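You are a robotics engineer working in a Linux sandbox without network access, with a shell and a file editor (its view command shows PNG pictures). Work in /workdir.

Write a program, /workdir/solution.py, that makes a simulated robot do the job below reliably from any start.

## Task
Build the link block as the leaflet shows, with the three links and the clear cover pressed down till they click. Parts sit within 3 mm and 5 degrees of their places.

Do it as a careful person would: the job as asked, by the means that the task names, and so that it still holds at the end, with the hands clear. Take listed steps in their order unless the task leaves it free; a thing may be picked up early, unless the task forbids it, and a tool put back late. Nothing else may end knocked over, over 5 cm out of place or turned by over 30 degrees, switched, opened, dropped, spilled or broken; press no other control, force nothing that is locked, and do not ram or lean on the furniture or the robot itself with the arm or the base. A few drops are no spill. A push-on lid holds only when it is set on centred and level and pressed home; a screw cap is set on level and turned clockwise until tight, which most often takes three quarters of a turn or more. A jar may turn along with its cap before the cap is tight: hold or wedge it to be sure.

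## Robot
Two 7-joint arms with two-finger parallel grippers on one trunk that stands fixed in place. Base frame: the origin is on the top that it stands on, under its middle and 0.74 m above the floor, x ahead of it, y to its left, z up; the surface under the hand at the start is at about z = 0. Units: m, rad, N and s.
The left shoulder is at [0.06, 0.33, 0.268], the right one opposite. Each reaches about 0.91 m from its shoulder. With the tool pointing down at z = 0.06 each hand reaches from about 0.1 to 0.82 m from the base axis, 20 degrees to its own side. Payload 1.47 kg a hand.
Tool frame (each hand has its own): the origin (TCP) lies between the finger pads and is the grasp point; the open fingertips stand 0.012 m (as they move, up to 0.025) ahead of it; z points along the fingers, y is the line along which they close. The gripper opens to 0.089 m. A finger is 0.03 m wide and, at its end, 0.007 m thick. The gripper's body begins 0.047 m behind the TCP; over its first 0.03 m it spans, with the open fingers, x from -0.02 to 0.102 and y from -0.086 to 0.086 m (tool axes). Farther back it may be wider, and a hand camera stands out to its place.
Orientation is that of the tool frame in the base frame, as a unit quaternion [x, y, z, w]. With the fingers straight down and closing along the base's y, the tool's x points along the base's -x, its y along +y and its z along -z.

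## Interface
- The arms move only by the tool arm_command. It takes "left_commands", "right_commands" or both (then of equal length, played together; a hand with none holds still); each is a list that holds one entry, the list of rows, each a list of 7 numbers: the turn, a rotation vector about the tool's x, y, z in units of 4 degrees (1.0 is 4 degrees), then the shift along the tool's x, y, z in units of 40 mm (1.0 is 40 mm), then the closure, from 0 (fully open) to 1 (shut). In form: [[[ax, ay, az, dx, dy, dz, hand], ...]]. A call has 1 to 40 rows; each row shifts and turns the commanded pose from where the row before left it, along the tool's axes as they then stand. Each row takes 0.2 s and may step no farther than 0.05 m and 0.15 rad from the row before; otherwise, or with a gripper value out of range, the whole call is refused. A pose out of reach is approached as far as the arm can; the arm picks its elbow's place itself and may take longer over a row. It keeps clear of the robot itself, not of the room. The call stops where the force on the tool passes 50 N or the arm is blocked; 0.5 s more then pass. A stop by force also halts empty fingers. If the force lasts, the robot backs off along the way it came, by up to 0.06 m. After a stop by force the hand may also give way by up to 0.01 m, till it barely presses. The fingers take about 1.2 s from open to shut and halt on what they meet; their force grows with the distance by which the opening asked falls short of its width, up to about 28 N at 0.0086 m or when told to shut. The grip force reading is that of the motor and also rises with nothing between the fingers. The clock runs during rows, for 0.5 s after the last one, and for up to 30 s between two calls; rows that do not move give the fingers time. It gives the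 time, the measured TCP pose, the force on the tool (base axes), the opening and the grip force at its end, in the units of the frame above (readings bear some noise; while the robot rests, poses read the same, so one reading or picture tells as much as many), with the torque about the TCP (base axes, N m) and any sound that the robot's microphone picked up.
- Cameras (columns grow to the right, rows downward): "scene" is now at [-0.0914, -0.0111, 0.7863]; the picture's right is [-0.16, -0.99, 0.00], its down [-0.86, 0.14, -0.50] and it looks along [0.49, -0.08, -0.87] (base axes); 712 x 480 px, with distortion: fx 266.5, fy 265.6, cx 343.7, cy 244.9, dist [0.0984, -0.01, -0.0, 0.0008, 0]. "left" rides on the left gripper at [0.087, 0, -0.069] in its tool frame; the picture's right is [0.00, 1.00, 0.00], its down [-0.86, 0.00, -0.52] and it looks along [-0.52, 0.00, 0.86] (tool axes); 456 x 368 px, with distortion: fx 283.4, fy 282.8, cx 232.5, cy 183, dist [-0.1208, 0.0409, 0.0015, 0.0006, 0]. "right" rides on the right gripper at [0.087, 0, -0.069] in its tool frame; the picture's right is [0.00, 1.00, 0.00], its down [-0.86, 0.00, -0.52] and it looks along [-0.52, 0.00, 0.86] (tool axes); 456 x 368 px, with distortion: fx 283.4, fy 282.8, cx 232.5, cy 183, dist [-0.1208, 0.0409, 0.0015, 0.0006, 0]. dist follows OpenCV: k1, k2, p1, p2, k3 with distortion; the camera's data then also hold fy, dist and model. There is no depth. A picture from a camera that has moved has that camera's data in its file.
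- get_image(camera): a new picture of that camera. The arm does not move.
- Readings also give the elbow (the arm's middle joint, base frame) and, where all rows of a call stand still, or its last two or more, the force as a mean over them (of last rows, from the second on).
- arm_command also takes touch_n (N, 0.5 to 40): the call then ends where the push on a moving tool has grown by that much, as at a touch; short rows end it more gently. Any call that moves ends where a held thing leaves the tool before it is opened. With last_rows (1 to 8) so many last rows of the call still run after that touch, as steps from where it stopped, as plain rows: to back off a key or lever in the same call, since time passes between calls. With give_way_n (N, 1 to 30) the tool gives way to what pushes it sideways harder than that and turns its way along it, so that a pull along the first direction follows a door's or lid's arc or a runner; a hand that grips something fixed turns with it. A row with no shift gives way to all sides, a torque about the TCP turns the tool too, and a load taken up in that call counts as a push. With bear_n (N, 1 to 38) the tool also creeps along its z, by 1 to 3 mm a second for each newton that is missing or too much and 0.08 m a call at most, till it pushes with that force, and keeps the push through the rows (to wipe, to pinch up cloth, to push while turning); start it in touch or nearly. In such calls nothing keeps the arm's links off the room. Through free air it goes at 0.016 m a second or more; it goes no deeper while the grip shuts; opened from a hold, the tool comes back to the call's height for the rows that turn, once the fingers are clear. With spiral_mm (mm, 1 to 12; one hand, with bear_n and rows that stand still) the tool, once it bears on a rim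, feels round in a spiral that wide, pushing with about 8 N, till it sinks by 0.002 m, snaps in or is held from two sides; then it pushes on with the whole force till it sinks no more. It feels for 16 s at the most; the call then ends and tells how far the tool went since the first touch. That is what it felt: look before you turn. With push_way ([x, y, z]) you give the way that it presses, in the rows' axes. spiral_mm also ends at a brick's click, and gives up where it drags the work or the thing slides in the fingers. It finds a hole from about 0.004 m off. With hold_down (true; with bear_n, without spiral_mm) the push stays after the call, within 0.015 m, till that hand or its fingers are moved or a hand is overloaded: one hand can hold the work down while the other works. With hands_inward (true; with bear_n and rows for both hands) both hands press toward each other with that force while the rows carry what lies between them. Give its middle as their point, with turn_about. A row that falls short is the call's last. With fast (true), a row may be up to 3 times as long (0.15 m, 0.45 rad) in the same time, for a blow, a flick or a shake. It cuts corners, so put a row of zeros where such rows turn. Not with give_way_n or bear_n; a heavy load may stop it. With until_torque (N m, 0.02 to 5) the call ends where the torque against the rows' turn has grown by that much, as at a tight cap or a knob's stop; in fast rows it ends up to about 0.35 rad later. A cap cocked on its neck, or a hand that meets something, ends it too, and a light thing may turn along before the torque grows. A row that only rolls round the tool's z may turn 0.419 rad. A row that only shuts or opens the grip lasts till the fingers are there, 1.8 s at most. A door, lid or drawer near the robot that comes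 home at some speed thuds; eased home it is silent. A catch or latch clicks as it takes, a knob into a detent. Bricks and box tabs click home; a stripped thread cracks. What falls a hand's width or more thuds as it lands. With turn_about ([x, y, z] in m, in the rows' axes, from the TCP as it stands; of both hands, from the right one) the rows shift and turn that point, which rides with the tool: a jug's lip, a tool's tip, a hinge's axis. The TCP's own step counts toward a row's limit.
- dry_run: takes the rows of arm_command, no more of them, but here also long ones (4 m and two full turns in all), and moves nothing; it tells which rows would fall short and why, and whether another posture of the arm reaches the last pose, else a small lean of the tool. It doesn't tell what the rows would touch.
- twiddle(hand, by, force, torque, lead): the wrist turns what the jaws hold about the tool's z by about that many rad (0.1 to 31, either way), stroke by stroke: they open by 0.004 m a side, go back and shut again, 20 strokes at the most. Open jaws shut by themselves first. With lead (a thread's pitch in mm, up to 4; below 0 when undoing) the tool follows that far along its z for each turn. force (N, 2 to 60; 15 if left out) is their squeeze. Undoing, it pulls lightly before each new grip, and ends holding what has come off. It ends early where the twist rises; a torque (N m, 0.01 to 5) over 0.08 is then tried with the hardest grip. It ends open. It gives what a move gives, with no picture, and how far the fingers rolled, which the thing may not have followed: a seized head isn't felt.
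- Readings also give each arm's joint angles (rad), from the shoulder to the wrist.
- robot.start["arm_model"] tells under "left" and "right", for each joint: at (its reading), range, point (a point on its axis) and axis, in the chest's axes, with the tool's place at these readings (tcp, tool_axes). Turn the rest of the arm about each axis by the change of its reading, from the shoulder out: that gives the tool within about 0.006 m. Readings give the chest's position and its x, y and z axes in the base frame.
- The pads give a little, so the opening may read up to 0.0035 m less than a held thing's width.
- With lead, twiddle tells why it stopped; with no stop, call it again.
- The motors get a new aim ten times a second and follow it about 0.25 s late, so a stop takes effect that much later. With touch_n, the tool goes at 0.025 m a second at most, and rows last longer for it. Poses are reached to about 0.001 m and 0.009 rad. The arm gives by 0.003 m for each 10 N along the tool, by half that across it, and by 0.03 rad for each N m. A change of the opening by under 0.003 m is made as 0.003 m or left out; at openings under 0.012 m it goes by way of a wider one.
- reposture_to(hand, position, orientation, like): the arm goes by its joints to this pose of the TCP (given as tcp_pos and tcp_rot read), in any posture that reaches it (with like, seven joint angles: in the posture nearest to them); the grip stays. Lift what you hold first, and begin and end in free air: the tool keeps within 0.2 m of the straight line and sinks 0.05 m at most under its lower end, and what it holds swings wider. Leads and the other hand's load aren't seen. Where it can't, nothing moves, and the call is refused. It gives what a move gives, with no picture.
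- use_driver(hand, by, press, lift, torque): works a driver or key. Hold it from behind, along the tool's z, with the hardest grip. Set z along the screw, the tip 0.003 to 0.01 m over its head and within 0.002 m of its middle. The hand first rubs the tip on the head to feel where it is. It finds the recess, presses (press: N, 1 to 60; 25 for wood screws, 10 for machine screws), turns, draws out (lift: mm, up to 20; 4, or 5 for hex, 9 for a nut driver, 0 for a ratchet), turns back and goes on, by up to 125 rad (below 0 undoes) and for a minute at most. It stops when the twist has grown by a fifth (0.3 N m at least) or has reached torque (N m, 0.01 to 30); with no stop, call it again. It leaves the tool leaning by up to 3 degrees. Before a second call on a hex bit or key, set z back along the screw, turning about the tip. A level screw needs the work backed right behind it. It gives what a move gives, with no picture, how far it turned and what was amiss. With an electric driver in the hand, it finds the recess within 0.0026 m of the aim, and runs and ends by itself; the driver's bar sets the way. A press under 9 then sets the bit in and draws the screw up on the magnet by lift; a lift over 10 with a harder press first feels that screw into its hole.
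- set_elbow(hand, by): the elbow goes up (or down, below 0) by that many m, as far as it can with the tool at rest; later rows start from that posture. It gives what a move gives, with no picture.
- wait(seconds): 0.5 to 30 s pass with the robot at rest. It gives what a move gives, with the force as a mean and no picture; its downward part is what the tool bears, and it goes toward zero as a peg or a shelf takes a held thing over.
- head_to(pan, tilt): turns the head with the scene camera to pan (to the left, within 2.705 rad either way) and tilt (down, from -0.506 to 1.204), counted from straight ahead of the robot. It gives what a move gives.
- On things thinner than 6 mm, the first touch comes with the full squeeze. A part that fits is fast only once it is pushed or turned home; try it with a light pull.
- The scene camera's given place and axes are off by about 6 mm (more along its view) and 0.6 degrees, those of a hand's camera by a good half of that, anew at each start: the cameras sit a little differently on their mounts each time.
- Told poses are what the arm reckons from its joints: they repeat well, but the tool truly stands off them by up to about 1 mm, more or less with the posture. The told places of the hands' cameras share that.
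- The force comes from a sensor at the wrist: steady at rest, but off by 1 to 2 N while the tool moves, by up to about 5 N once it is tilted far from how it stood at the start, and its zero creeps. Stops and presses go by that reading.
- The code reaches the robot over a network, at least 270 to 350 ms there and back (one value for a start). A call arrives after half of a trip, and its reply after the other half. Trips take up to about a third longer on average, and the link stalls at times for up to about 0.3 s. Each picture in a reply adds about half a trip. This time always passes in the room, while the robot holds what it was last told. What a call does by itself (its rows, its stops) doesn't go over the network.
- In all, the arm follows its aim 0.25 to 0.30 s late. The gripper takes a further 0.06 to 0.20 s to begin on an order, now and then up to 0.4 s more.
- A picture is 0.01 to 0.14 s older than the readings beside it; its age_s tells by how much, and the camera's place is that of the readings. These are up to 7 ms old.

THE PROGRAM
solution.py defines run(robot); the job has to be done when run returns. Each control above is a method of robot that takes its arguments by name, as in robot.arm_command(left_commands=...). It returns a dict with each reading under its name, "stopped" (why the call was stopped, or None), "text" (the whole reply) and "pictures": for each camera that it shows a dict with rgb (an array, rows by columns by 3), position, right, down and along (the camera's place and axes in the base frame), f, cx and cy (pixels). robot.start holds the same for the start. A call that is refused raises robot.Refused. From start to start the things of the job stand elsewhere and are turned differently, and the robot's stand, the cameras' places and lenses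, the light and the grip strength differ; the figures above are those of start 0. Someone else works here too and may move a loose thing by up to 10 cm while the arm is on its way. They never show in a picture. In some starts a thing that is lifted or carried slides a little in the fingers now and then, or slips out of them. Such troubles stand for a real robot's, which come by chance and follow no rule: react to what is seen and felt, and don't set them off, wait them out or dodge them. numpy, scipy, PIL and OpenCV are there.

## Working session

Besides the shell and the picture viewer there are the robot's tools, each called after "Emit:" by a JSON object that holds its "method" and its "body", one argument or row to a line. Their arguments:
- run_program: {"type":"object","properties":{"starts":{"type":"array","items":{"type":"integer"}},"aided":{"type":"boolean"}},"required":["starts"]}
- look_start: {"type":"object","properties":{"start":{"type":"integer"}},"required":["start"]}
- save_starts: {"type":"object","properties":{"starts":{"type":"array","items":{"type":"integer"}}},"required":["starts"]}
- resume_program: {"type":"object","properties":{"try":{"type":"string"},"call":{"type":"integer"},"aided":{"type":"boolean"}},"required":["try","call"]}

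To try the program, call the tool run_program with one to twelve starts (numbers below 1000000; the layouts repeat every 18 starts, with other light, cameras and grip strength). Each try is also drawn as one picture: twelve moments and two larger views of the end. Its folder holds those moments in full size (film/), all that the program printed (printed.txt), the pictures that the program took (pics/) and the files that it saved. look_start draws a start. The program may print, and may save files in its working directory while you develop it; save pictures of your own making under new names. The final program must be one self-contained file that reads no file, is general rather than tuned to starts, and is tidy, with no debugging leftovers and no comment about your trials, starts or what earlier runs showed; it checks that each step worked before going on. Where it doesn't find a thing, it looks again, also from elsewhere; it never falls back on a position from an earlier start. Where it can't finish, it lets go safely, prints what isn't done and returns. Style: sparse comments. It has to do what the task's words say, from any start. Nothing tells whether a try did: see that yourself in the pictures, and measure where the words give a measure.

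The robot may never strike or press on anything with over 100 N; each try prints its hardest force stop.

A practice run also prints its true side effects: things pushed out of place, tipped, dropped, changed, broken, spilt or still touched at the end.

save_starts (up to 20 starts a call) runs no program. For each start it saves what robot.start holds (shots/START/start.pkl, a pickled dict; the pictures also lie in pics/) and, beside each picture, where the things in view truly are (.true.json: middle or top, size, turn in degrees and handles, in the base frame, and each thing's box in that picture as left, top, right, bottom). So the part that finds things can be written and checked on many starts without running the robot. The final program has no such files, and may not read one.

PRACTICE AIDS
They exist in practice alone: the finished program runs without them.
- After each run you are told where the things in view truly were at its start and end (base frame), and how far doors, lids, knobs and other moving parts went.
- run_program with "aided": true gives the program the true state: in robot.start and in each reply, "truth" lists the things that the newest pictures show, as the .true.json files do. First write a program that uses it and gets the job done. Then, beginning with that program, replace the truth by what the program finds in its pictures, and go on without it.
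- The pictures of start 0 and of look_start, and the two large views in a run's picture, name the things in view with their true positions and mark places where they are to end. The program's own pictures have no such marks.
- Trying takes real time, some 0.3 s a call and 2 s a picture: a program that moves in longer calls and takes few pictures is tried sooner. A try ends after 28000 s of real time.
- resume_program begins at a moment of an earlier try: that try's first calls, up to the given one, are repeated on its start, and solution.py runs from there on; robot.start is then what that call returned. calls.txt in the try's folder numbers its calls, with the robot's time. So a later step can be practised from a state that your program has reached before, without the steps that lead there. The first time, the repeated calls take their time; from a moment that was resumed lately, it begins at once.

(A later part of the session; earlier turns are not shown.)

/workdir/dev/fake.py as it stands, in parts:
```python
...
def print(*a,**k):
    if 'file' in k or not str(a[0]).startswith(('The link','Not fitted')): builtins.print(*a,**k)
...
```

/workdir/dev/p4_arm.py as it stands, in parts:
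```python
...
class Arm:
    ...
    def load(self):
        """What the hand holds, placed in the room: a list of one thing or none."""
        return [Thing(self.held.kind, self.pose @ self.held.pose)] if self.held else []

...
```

```bash
cd /workdir; cat > tmp/chk045.py <<'E'
import numpy as np
D={
4012:((183,-108,-166),[(127,-99,37,105),(228,-73,37,-76),(138,-142,37,104),(177,-86,37,-76),(239,-116,37,-76),(188,-129,37,105)],[(207,-101,49,14),(157,-114,49,14)],[(183,-108,66,-166),(133,-121,66,15),(233,-95,66,14)],[(183,-108,61,-166)]),
4013:((295,-163,179),[(242,-185,37,89),(295,-141,37,-91),(243,-140,37,90),(347,-142,37,-90)],[(269,-162,49,-1),(321,-164,49,-1)],[(243,-162,66,-1),(347,-164,66,-1),(295,-163,66,-1)],[(295,-163,61,179)]),
4014:((303,-146,-122),[(312,-90,37,148),(295,-202,37,149),(285,-135,37,148),(257,-179,37,149)],[(290,-167,49,-122),(317,-124,49,-122)],[(276,-190,66,58),(331,-102,66,-122),(303,-146,66,-122)],[(303,-146,61,58)]),
4015:((242,-153,-136),[(189,-173,37,-45),(264,-101,37,-46),(220,-205,37,-45),(226,-137,37,-46),(294,-132,37,134),(257,-168,37,-46)],[(224,-170,49,-136),(261,-135,49,44)],[(242,-153,66,45),(279,-116,66,-136),(205,-189,66,-135)],[(242,-153,61,44)]),
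4016:((245,6,-167),[(189,16,37,103),(199,-28,37,-77),(290,39,37,-78),(250,-16,37,103),(240,27,37,-77)],[(219,-1,49,13),(270,12,49,-167)],[(194,-6,66,13),(295,17,66,-167),(245,6,66,-167)],[(245,6,61,-167)]),
4017:((253,-88,-113),[(233,-79,37,-23),(273,-97,37,-23),(294,-49,37,156),(212,-127,37,-23),(254,-31,37,-23)],[(243,-112,49,-113),(263,-63,49,-113)],[(232,-136,66,67),(274,-40,66,-114),(253,-88,66,-114)],[(253,-88,61,-114)]),
4018:((369,11,-66),[(410,-28,37,24),(328,50,37,24),(389,20,37,24),(349,2,37,-156),(370,-45,37,-156),(368,68,37,-156)],[(359,35,49,-66),(380,-13,49,-66)],[(390,-37,66,114),(369,11,66,114),(348,59,66,-66)],[(369,11,61,114)]),
4019:((282,-136,-80),[(261,-140,37,10),(295,-81,37,10),(304,-132,37,-170),(313,-183,37,10),(270,-191,37,11),(252,-89,37,10)],[(287,-162,49,-80),(277,-110,49,-80)],[(291,-187,66,-79),(273,-85,66,-80),(282,-136,66,-80)],[(282,-136,61,-80)]),
4020:((236,32,28),[(201,-12,37,119),(292,37,37,119),(272,76,37,117),(226,51,37,118),(180,26,37,-62)],[(213,19,49,-152),(259,44,49,-152)],[(236,32,66,-152),(190,7,66,-152),(282,56,66,28)],[(236,32,61,-152)]),
4021:((350,-4,20),[(358,-25,37,110),(407,-7,37,-69),(294,-1,37,-70),(309,-42,37,-70),(392,35,37,-70),(343,17,37,-70)],[(376,5,49,-160),(326,-13,49,-160)],[(301,-22,66,-160),(350,-4,66,-160),(399,14,66,20)],[(350,-4,61,20)]),
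4022:((298,-149,-32),[(330,-195,37,58),(287,-168,37,57),(354,-158,37,-123),(310,-131,37,-122),(243,-140,37,-123),(266,-103,37,58)],[(320,-163,49,-33),(276,-135,49,-32)],[(298,-149,66,148),(342,-177,66,-32),(254,-121,66,-32)],[(298,-149,61,148)]),
4023:((351,-29,133),[(403,-53,37,43),(300,-6,37,43),(367,-14,37,43),(332,24,37,-137),(335,-44,37,-137),(370,-83,37,-137)],[(369,-48,49,-47),(334,-10,49,-47)],[(386,-68,66,-47),(351,-29,66,-47),(316,9,66,133)],[(351,-29,61,-47)])}
S=[([(x,y) for x in(-52,0,52) for y in(22,-22)],37,90),([(-26,0),(26,0)],49,0),([(-52,0),(0,0),(52,0)],66,0),([(0,0)],61,0)]
for s,(b,*P) in D.items():
    a=np.radians(b[2]); R=np.array([[np.cos(a),np.sin(a)],[-np.sin(a),np.cos(a)]]); d=t=0
    for parts,(seats,z,yaw) in zip(P,S):
        for p in parts:
            l=R@(np.array(p[:2])-b[:2]); d=max(d,min(np.linalg.norm([*(l-q),p[2]-z]) for q in seats)); t=max(t,abs((p[3]-b[2]-yaw+90)%180-90))
    print(s,'listed',[len(p) for p in P],'worst %.1f mm %d deg'%(d,t))
E
python tmp/chk045.py
```

```text
4012 listed [6, 2, 3, 1] worst 1.4 mm 1 deg
4013 listed [4, 2, 3, 1] worst 1.1 mm 1 deg
4014 listed [4, 2, 3, 1] worst 1.3 mm 1 deg
4015 listed [6, 2, 3, 1] worst 1.3 mm 1 deg
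4016 listed [5, 2, 3, 1] worst 1.3 mm 1 deg
4017 listed [5, 2, 3, 1] worst 1.1 mm 1 deg
4018 listed [6, 2, 3, 1] worst 0.6 mm 0 deg
4019 listed [6, 2, 3, 1] worst 0.8 mm 1 deg
4020 listed [5, 2, 3, 1] worst 1.0 mm 1 deg
4021 listed [6, 2, 3, 1] worst 1.6 mm 1 deg
4022 listed [6, 2, 3, 1] worst 0.8 mm 1 deg
4023 listed [6, 2, 3, 1] worst 1.1 mm 0 deg
```

```bash
cd /workdir; python - <<'E'
from PIL import Image, ImageDraw
import glob,os
rows=[]
for s in (4013,4014,4016,4017,4020):
    P=sorted(glob.glob(f'runs/045_start{s}/pics/*.png'))
    print(s,len(P),[os.path.basename(p) for p in P[-14:]])
W=Image.new('RGB',(456*4,368*3))
for i,s in enumerate(range(4012,4024)):
    P=sorted(glob.glob(f'runs/045_start{s}/pics/*.png'))
    im=Image.open(P[-1]).convert('RGB'); ImageDraw.Draw(im).text((5,5),f'{s} {os.path.basename(P[-1])}',fill='yellow'); W.paste(im,(456*(i%4),368*(i//4)))
W.save('tmp/v.png')
W=Image.new('RGB',(712*3//1*1,480*4))
for i,s in enumerate(range(4012,4024)):
    P=sorted(glob.glob(f'runs/045_start{s}/film/*.png'))
    im=Image.open(P[-1]).convert('RGB').resize((712,480)); ImageDraw.Draw(im).text((5,5),f'{s}',fill='yellow'); W.paste(im,(712*(i%3),480*(i//3)))
W.save('tmp/w0.png')
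E
```

```text
4013 75 ['290_right.png', '292_right.png', '295_right.png', '307_right.png', '309_right.png', '311_right.png', '315_right.png', '320_right.png', '322_right.png', '329_right.png', '331_right.png', '334_right.png', '337_right.png', '344_right.png']
4014 88 ['355_right.png', '357_right.png', '359_right.png', '361_right.png', '364_right.png', '367_right.png', '373_right.png', '375_right.png', '382_right.png', '384_right.png', '386_right.png', '390_right.png', '396_right.png', '404_right.png']
4016 148 ['552_left.png', '554_left.png', '556_left.png', '558_left.png', '560_left.png', '563_left.png', '568_left.png', '571_left.png', '579_left.png', '581_left.png', '583_left.png', '586_left.png', '592_left.png', '601_left.png']
4017 88 ['336_right.png', '338_right.png', '342_right.png', '354_right.png', '356_right.png', '359_right.png', '362_right.png', '367_right.png', '369_right.png', '377_right.png', '379_right.png', '381_right.png', '384_right.png', '390_right.png']
4020 71 ['280_left.png', '282_left.png', '285_left.png', '288_right.png', '290_right.png', '293_right.png', '297_right.png', '302_right.png', '304_right.png', '311_right.png', '314_right.png', '316_right.png', '319_right.png', '325_right.png']
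```

View /workdir/tmp/v.png

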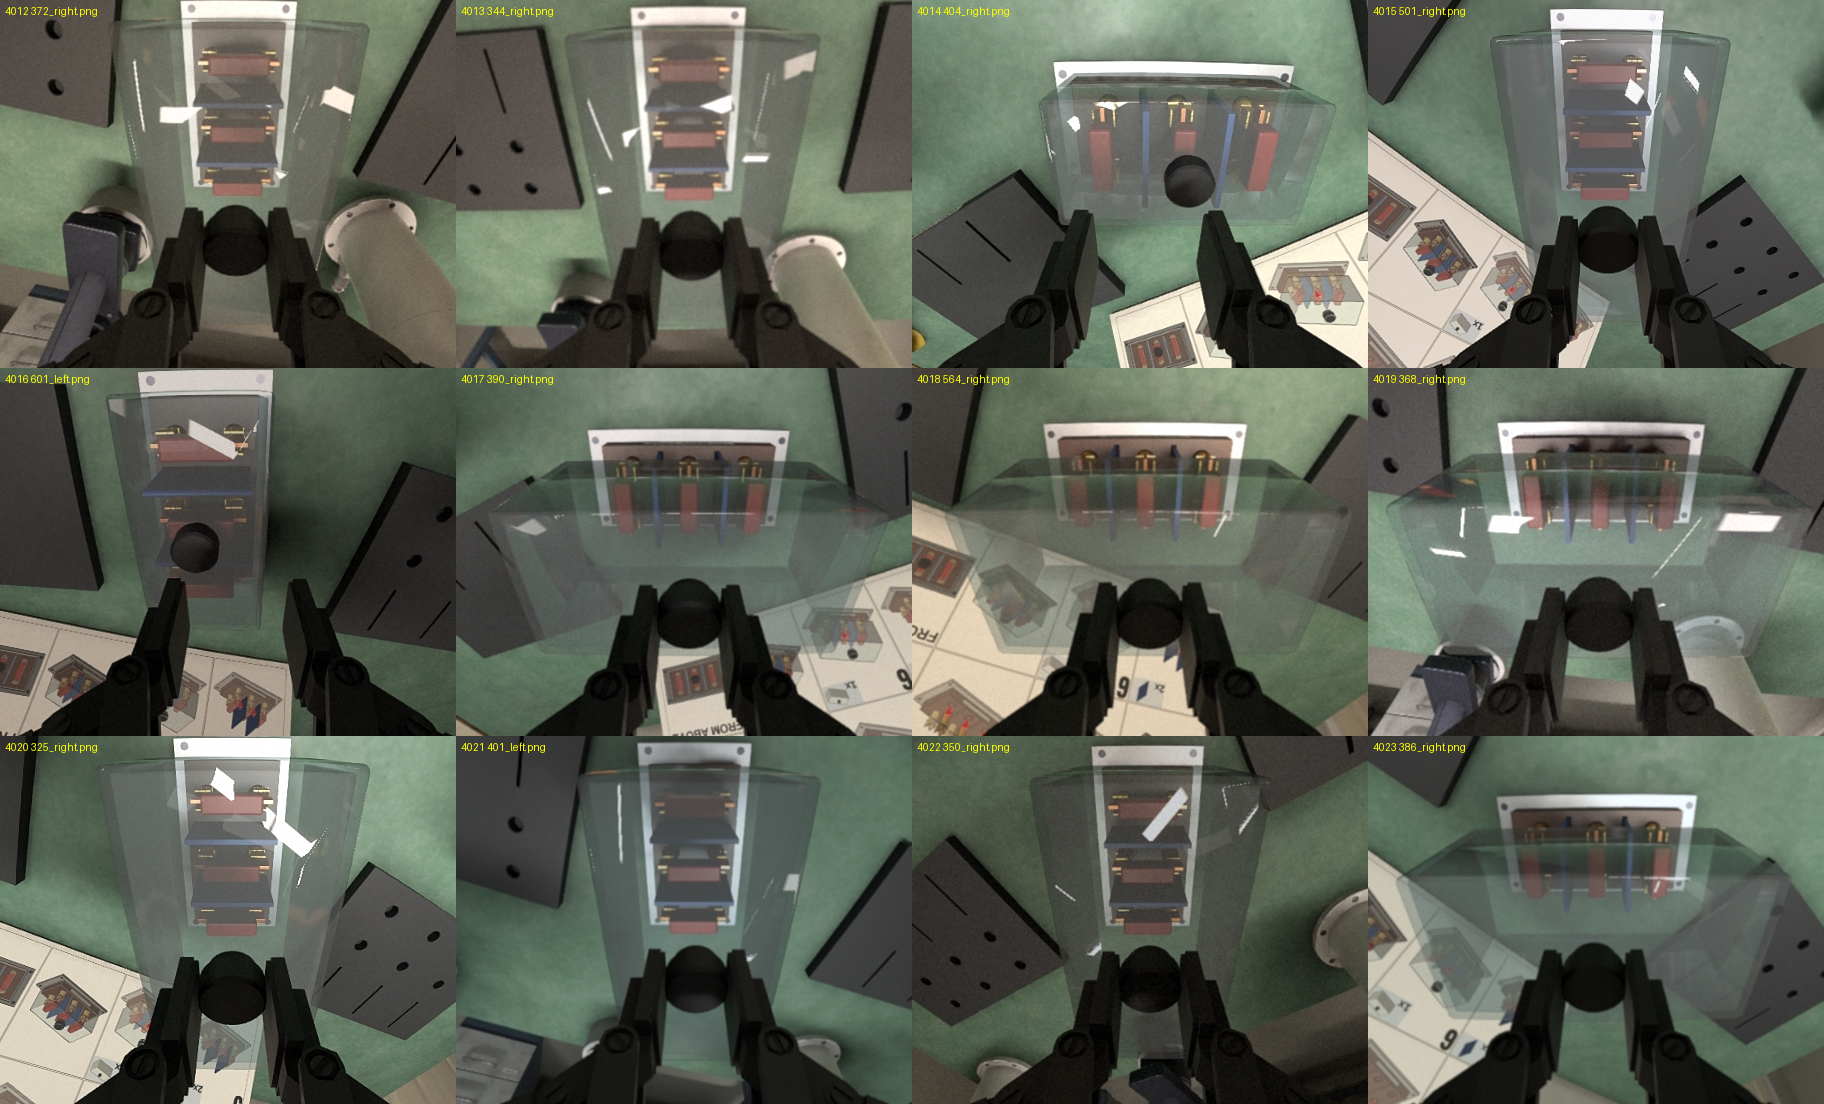

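View /workdir/tmp/w0.png

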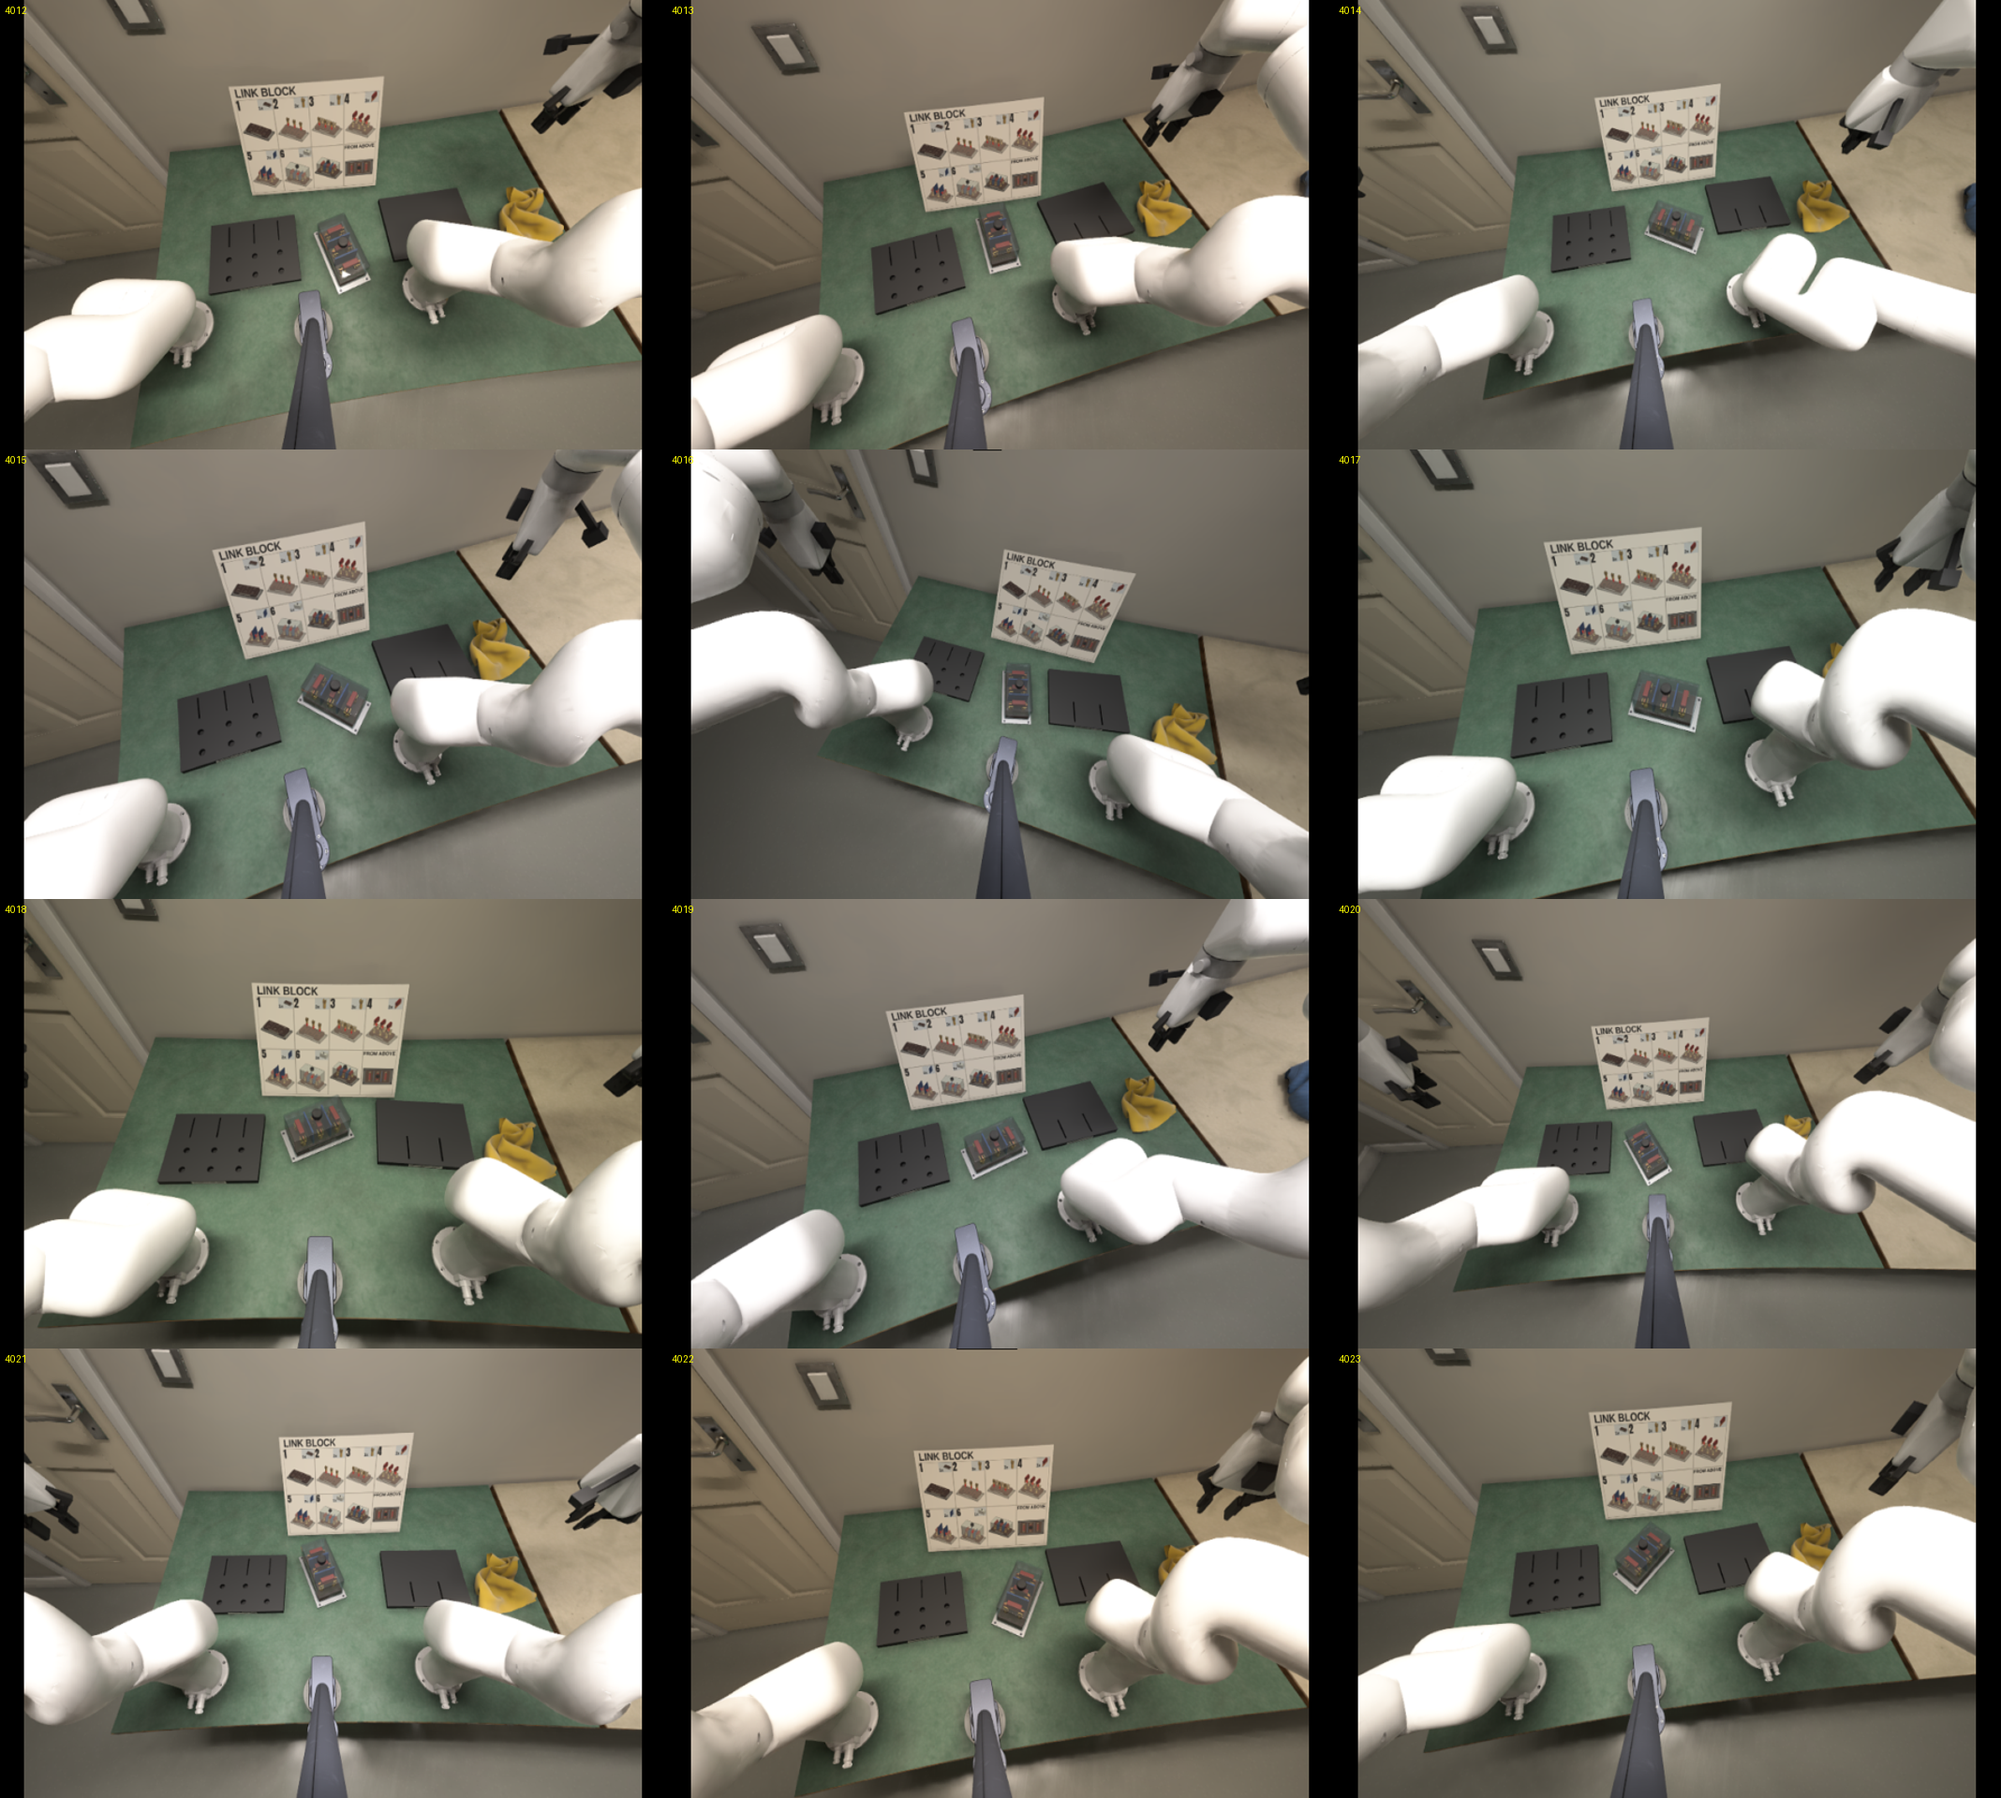

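```bash
cd /workdir; python - <<'E'
from PIL import Image, ImageDraw
import glob,os,json,numpy as np
B={4013:(.295,-.163),4014:(.303,-.146),4016:(.245,.006),4017:(.253,-.088),4020:(.236,.032)}
W=Image.new('RGB',(456*4,368*5))
for r,(s,b) in enumerate(B.items()):
    P=sorted(glob.glob(f'runs/045_start{s}/pics/*.json')); over=[]
    for p in P:
        j=json.load(open(p)); pos=np.array(j['position']); al=np.array(j['along'])
        tcp_z=pos[2]-0.069
        over.append(abs(tcp_z-0.15)<0.004 and np.linalg.norm(pos[:2]-b)<0.13 and 'scene' not in p)
    idx=[i for i in range(len(P)-1) if over[i] and over[i+1] and not over[i-1]]
    print(s,[os.path.basename(P[i]) for i in idx])
    pick=[idx[0],idx[0]+1,idx[-1],idx[-1]+1]
    if s==4016: pick=[idx[1],idx[1]+1,idx[-1],idx[-1]+1]
    for c,i in enumerate(pick):
        im=Image.open(P[i][:-5]+'.png').convert('RGB'); ImageDraw.Draw(im).text((5,5),f'{s} {os.path.basename(P[i])}',fill='yellow'); W.paste(im,(456*c,368*r))
W.save('tmp/v.png')
E
```

```text
4013 ['168_right.json', '280_right.json']
4014 ['181_right.json', '352_right.json']
4016 ['132_left.json', '260_left.json', '291_left.json', '390_left.json', '447_left.json', '502_right.json', '550_left.json']
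4017 ['177_right.json', '327_right.json']
4020 ['162_left.json', '280_left.json']
```

View /workdir/tmp/v.png

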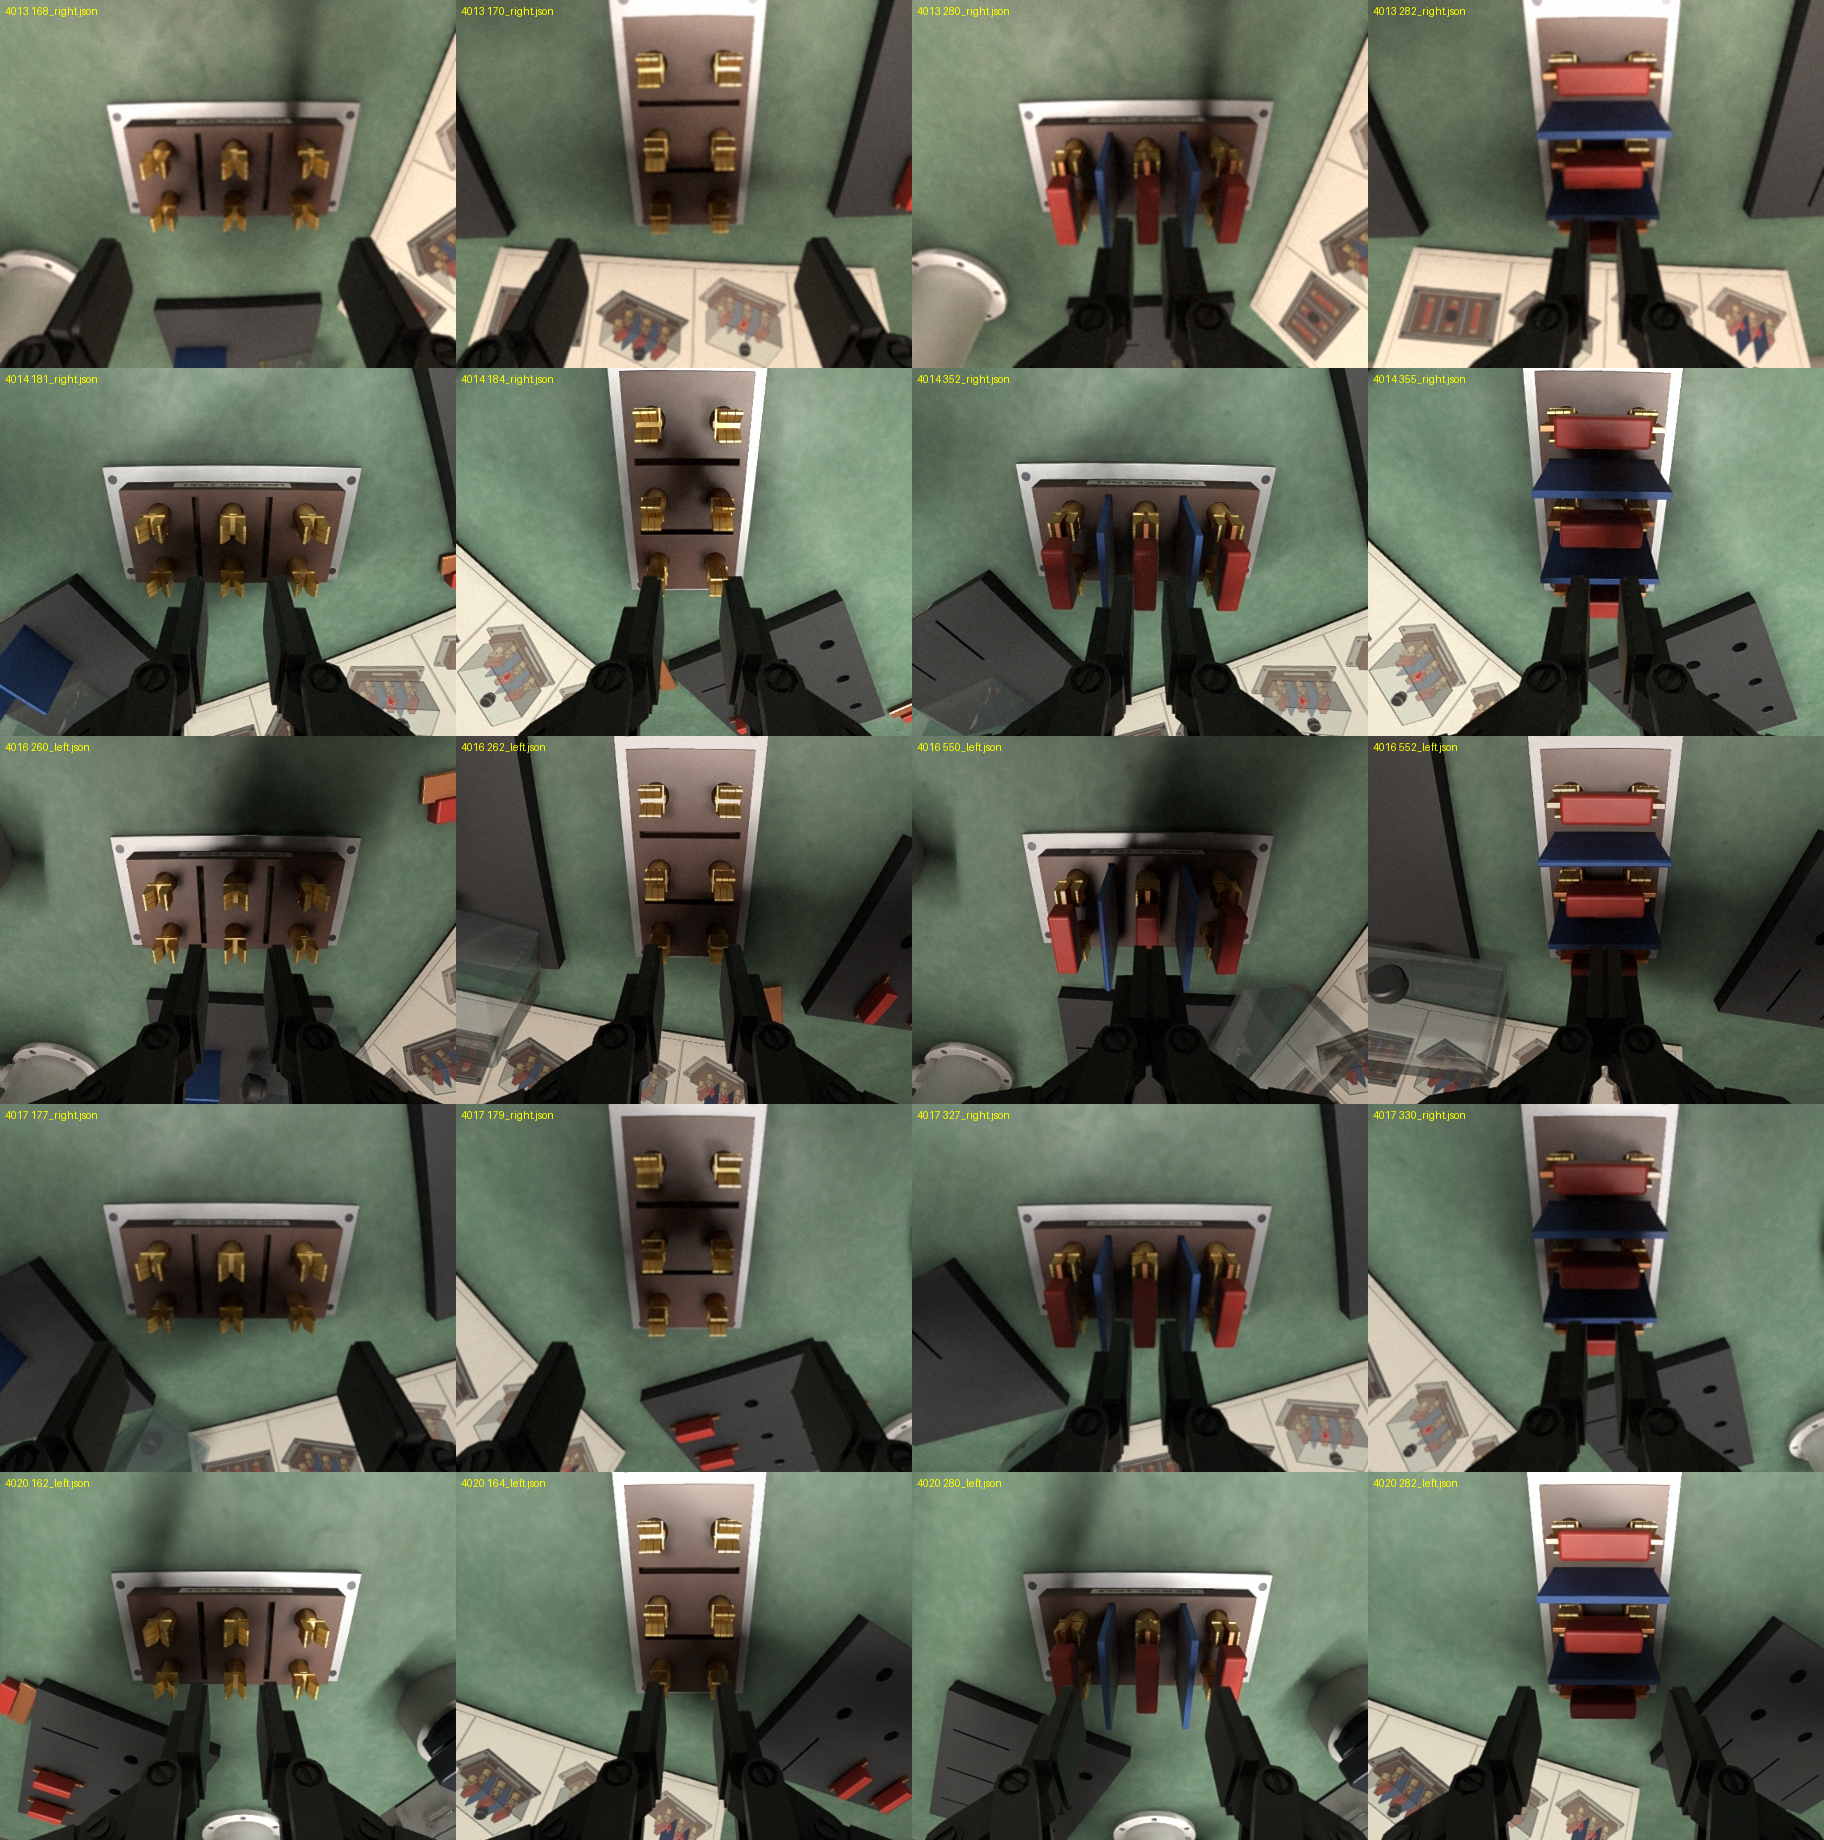

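```bash
cd /workdir; cmp solution.py runs/045_start4023/solution.py && cmp solution.py tmp/final_045.py && echo "same as tested"; grep -nE "open\(|pickle|import os|import sys|truth|start ?[0-9]" solution.py; python - <<'E'
import glob,os,json,numpy as np
for p in sorted(glob.glob('runs/045_start4019/pics/*.json'))[:62]:
    j=json.load(open(p)); print(os.path.basename(p)[:-5],(np.array(j['position'])*1000).round().astype(int).tolist(),end=' | ')
E
echo; sed -n 1,110p runs/045_start4019/calls.txt | awk '{printf "%s:%s:%s ", $1,$2,substr($4,1,3)}'
```

```text
same as tested
000_left [294, 94, 379] | 000_right [356, -353, 375] | 000_scene [-92, -18, 788] | 006_left [190, 50, 416] | 008_left [210, 300, 416] | 011_left [301, 494, 383] | 013_left [394, 50, 413] | 016_left [395, 300, 413] | 020_right [188, -50, 415] | 022_right [209, -400, 415] | 025_right [299, -594, 382] | 027_right [392, -50, 412] | 030_right [393, -400, 412] | 032_right [385, -117, 199] | 035_right [266, -60, 199] | 037_right [175, -155, 199] | 041_left [387, -117, 198] | 044_left [271, -61, 199] | 047_left [178, -155, 198] | 051_left [262, 19, 187] | 058_left [381, -64, 203] | 067_left [379, -42, 191] | 071_left [268, -12, 192] | 078_left [220, -148, 213] | 086_left [216, -122, 189] | 089_left [367, 120, 190] | 097_left [229, -197, 215] | 106_left [225, -174, 189] | 110_left [365, 94, 187] | 116_left [339, -74, 214] | 124_left [335, -50, 189] | 128_left [180, 240, 188] | 135_left [176, -155, 212] | 144_left [174, -129, 188] | 147_left [228, 290, 213] | 155_left [236, -197, 246] | 162_left [232, -172, 222] | 165_left [165, -191, 246] | 172_left [183, 69, 416] | 174_left [204, 319, 415] | 176_left [238, 540, 383] | 178_left [360, 152, 412] | 181_left [361, 402, 413] | 184_right [182, -70, 415] | 186_right [202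, -420, 415] | 189_right [236, -640, 382] | 191_right [359, -152, 412] | 193_right [360, -501, 412] | 196_right [161, -190, 245] | 198_right [268, -266, 245] | 200_right [375, -189, 245] | 203_right [175, -152, 219] | 205_right [268, -59, 219] | 207_right [387, -116, 219] | 212_left [299, 155, 178] | 218_left [188, -99, 200] | 229_left [302, 69, 180] | 235_left [198, -150, 221] | 245_left [304, 304, 216] | 247_left [411, 228, 216] | 249_left [518, 305, 216] | 252_left [405, 210, 153] | 
1:1.0:arm 2:2.0:arm 3:5.0:arm 4:6.4:arm 5:6.7:get 6:9.2:arm 7:9.5:get 8:17.4:arm 9:17.8:get 10:21.3:arm 11:21.6:get 12:24.1:arm 13:24.4:get 14:27.0:arm 15:34.1:rep 16:34.4:get 17:38.3:arm 18:38.6:get 19:46.5:arm 20:46.8:get 21:50.4:arm 22:50.7:get 23:54.2:arm 24:54.5:get 25:58.4:arm 26:58.7:get 27:62.2:arm 28:62.5:get 29:66.0:arm 30:66.3:get 31:73.2:rep 32:77.4:arm 33:77.8:get 34:80.5:rep 35:80.9:get 36:88.7:arm 37:89.1:get 38:121.1:arm 39:124.8:arm 40:125.1:get 41:126.4:arm 42:128.8:arm 43:130.5:arm 44:131.8:arm 45:134.8:arm 46:135.2:get 47:136.6:arm 48:139.0:arm 49:141.1:arm 50:143.0:arm 51:144.5:arm 52:145.6:arm 53:145.9:get 54:148.8:arm 55:152.3:arm 56:152.6:get 57:153.9:arm 58:156.2:arm 59:157.9:arm 60:159.1:arm 61:162.4:arm 62:162.7:get 63:164.1:arm 64:167.0:arm 65:169.1:arm 66:171.2:arm 67:172.7:arm 68:173.8:arm 69:174.1:get 70:176.9:arm 71:180.0:arm 72:180.3:get 73:182.4:arm 74:184.7:arm 75:186.3:arm 76:187.4:arm 77:190.3:arm 78:190.6:get 79:192.1:arm 80:193.2:arm 81:196.0:arm 82:198.2:arm 83:199.8:arm 84:201.3:arm 85:202.4:arm 86:202.8:get 87:205.4:arm 88:212.9:arm 89:213.2:get 90:214.5:arm 91:216.8:arm 92:218.5:arm 93:219.6:arm 94:222.5:arm 95:222.8:get 96:224.3:arm 97:227.2:arm 98:229.3:arm 99:230.9:arm 100:232.4:arm 101:233.5:arm 102:233.8:get 103:236.1:arm 104:239.9:arm 105:240.3:get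 106:241.6:arm 107:244.1:arm 108:245.8:arm 109:247.0:arm 110:255.4:arm 
```

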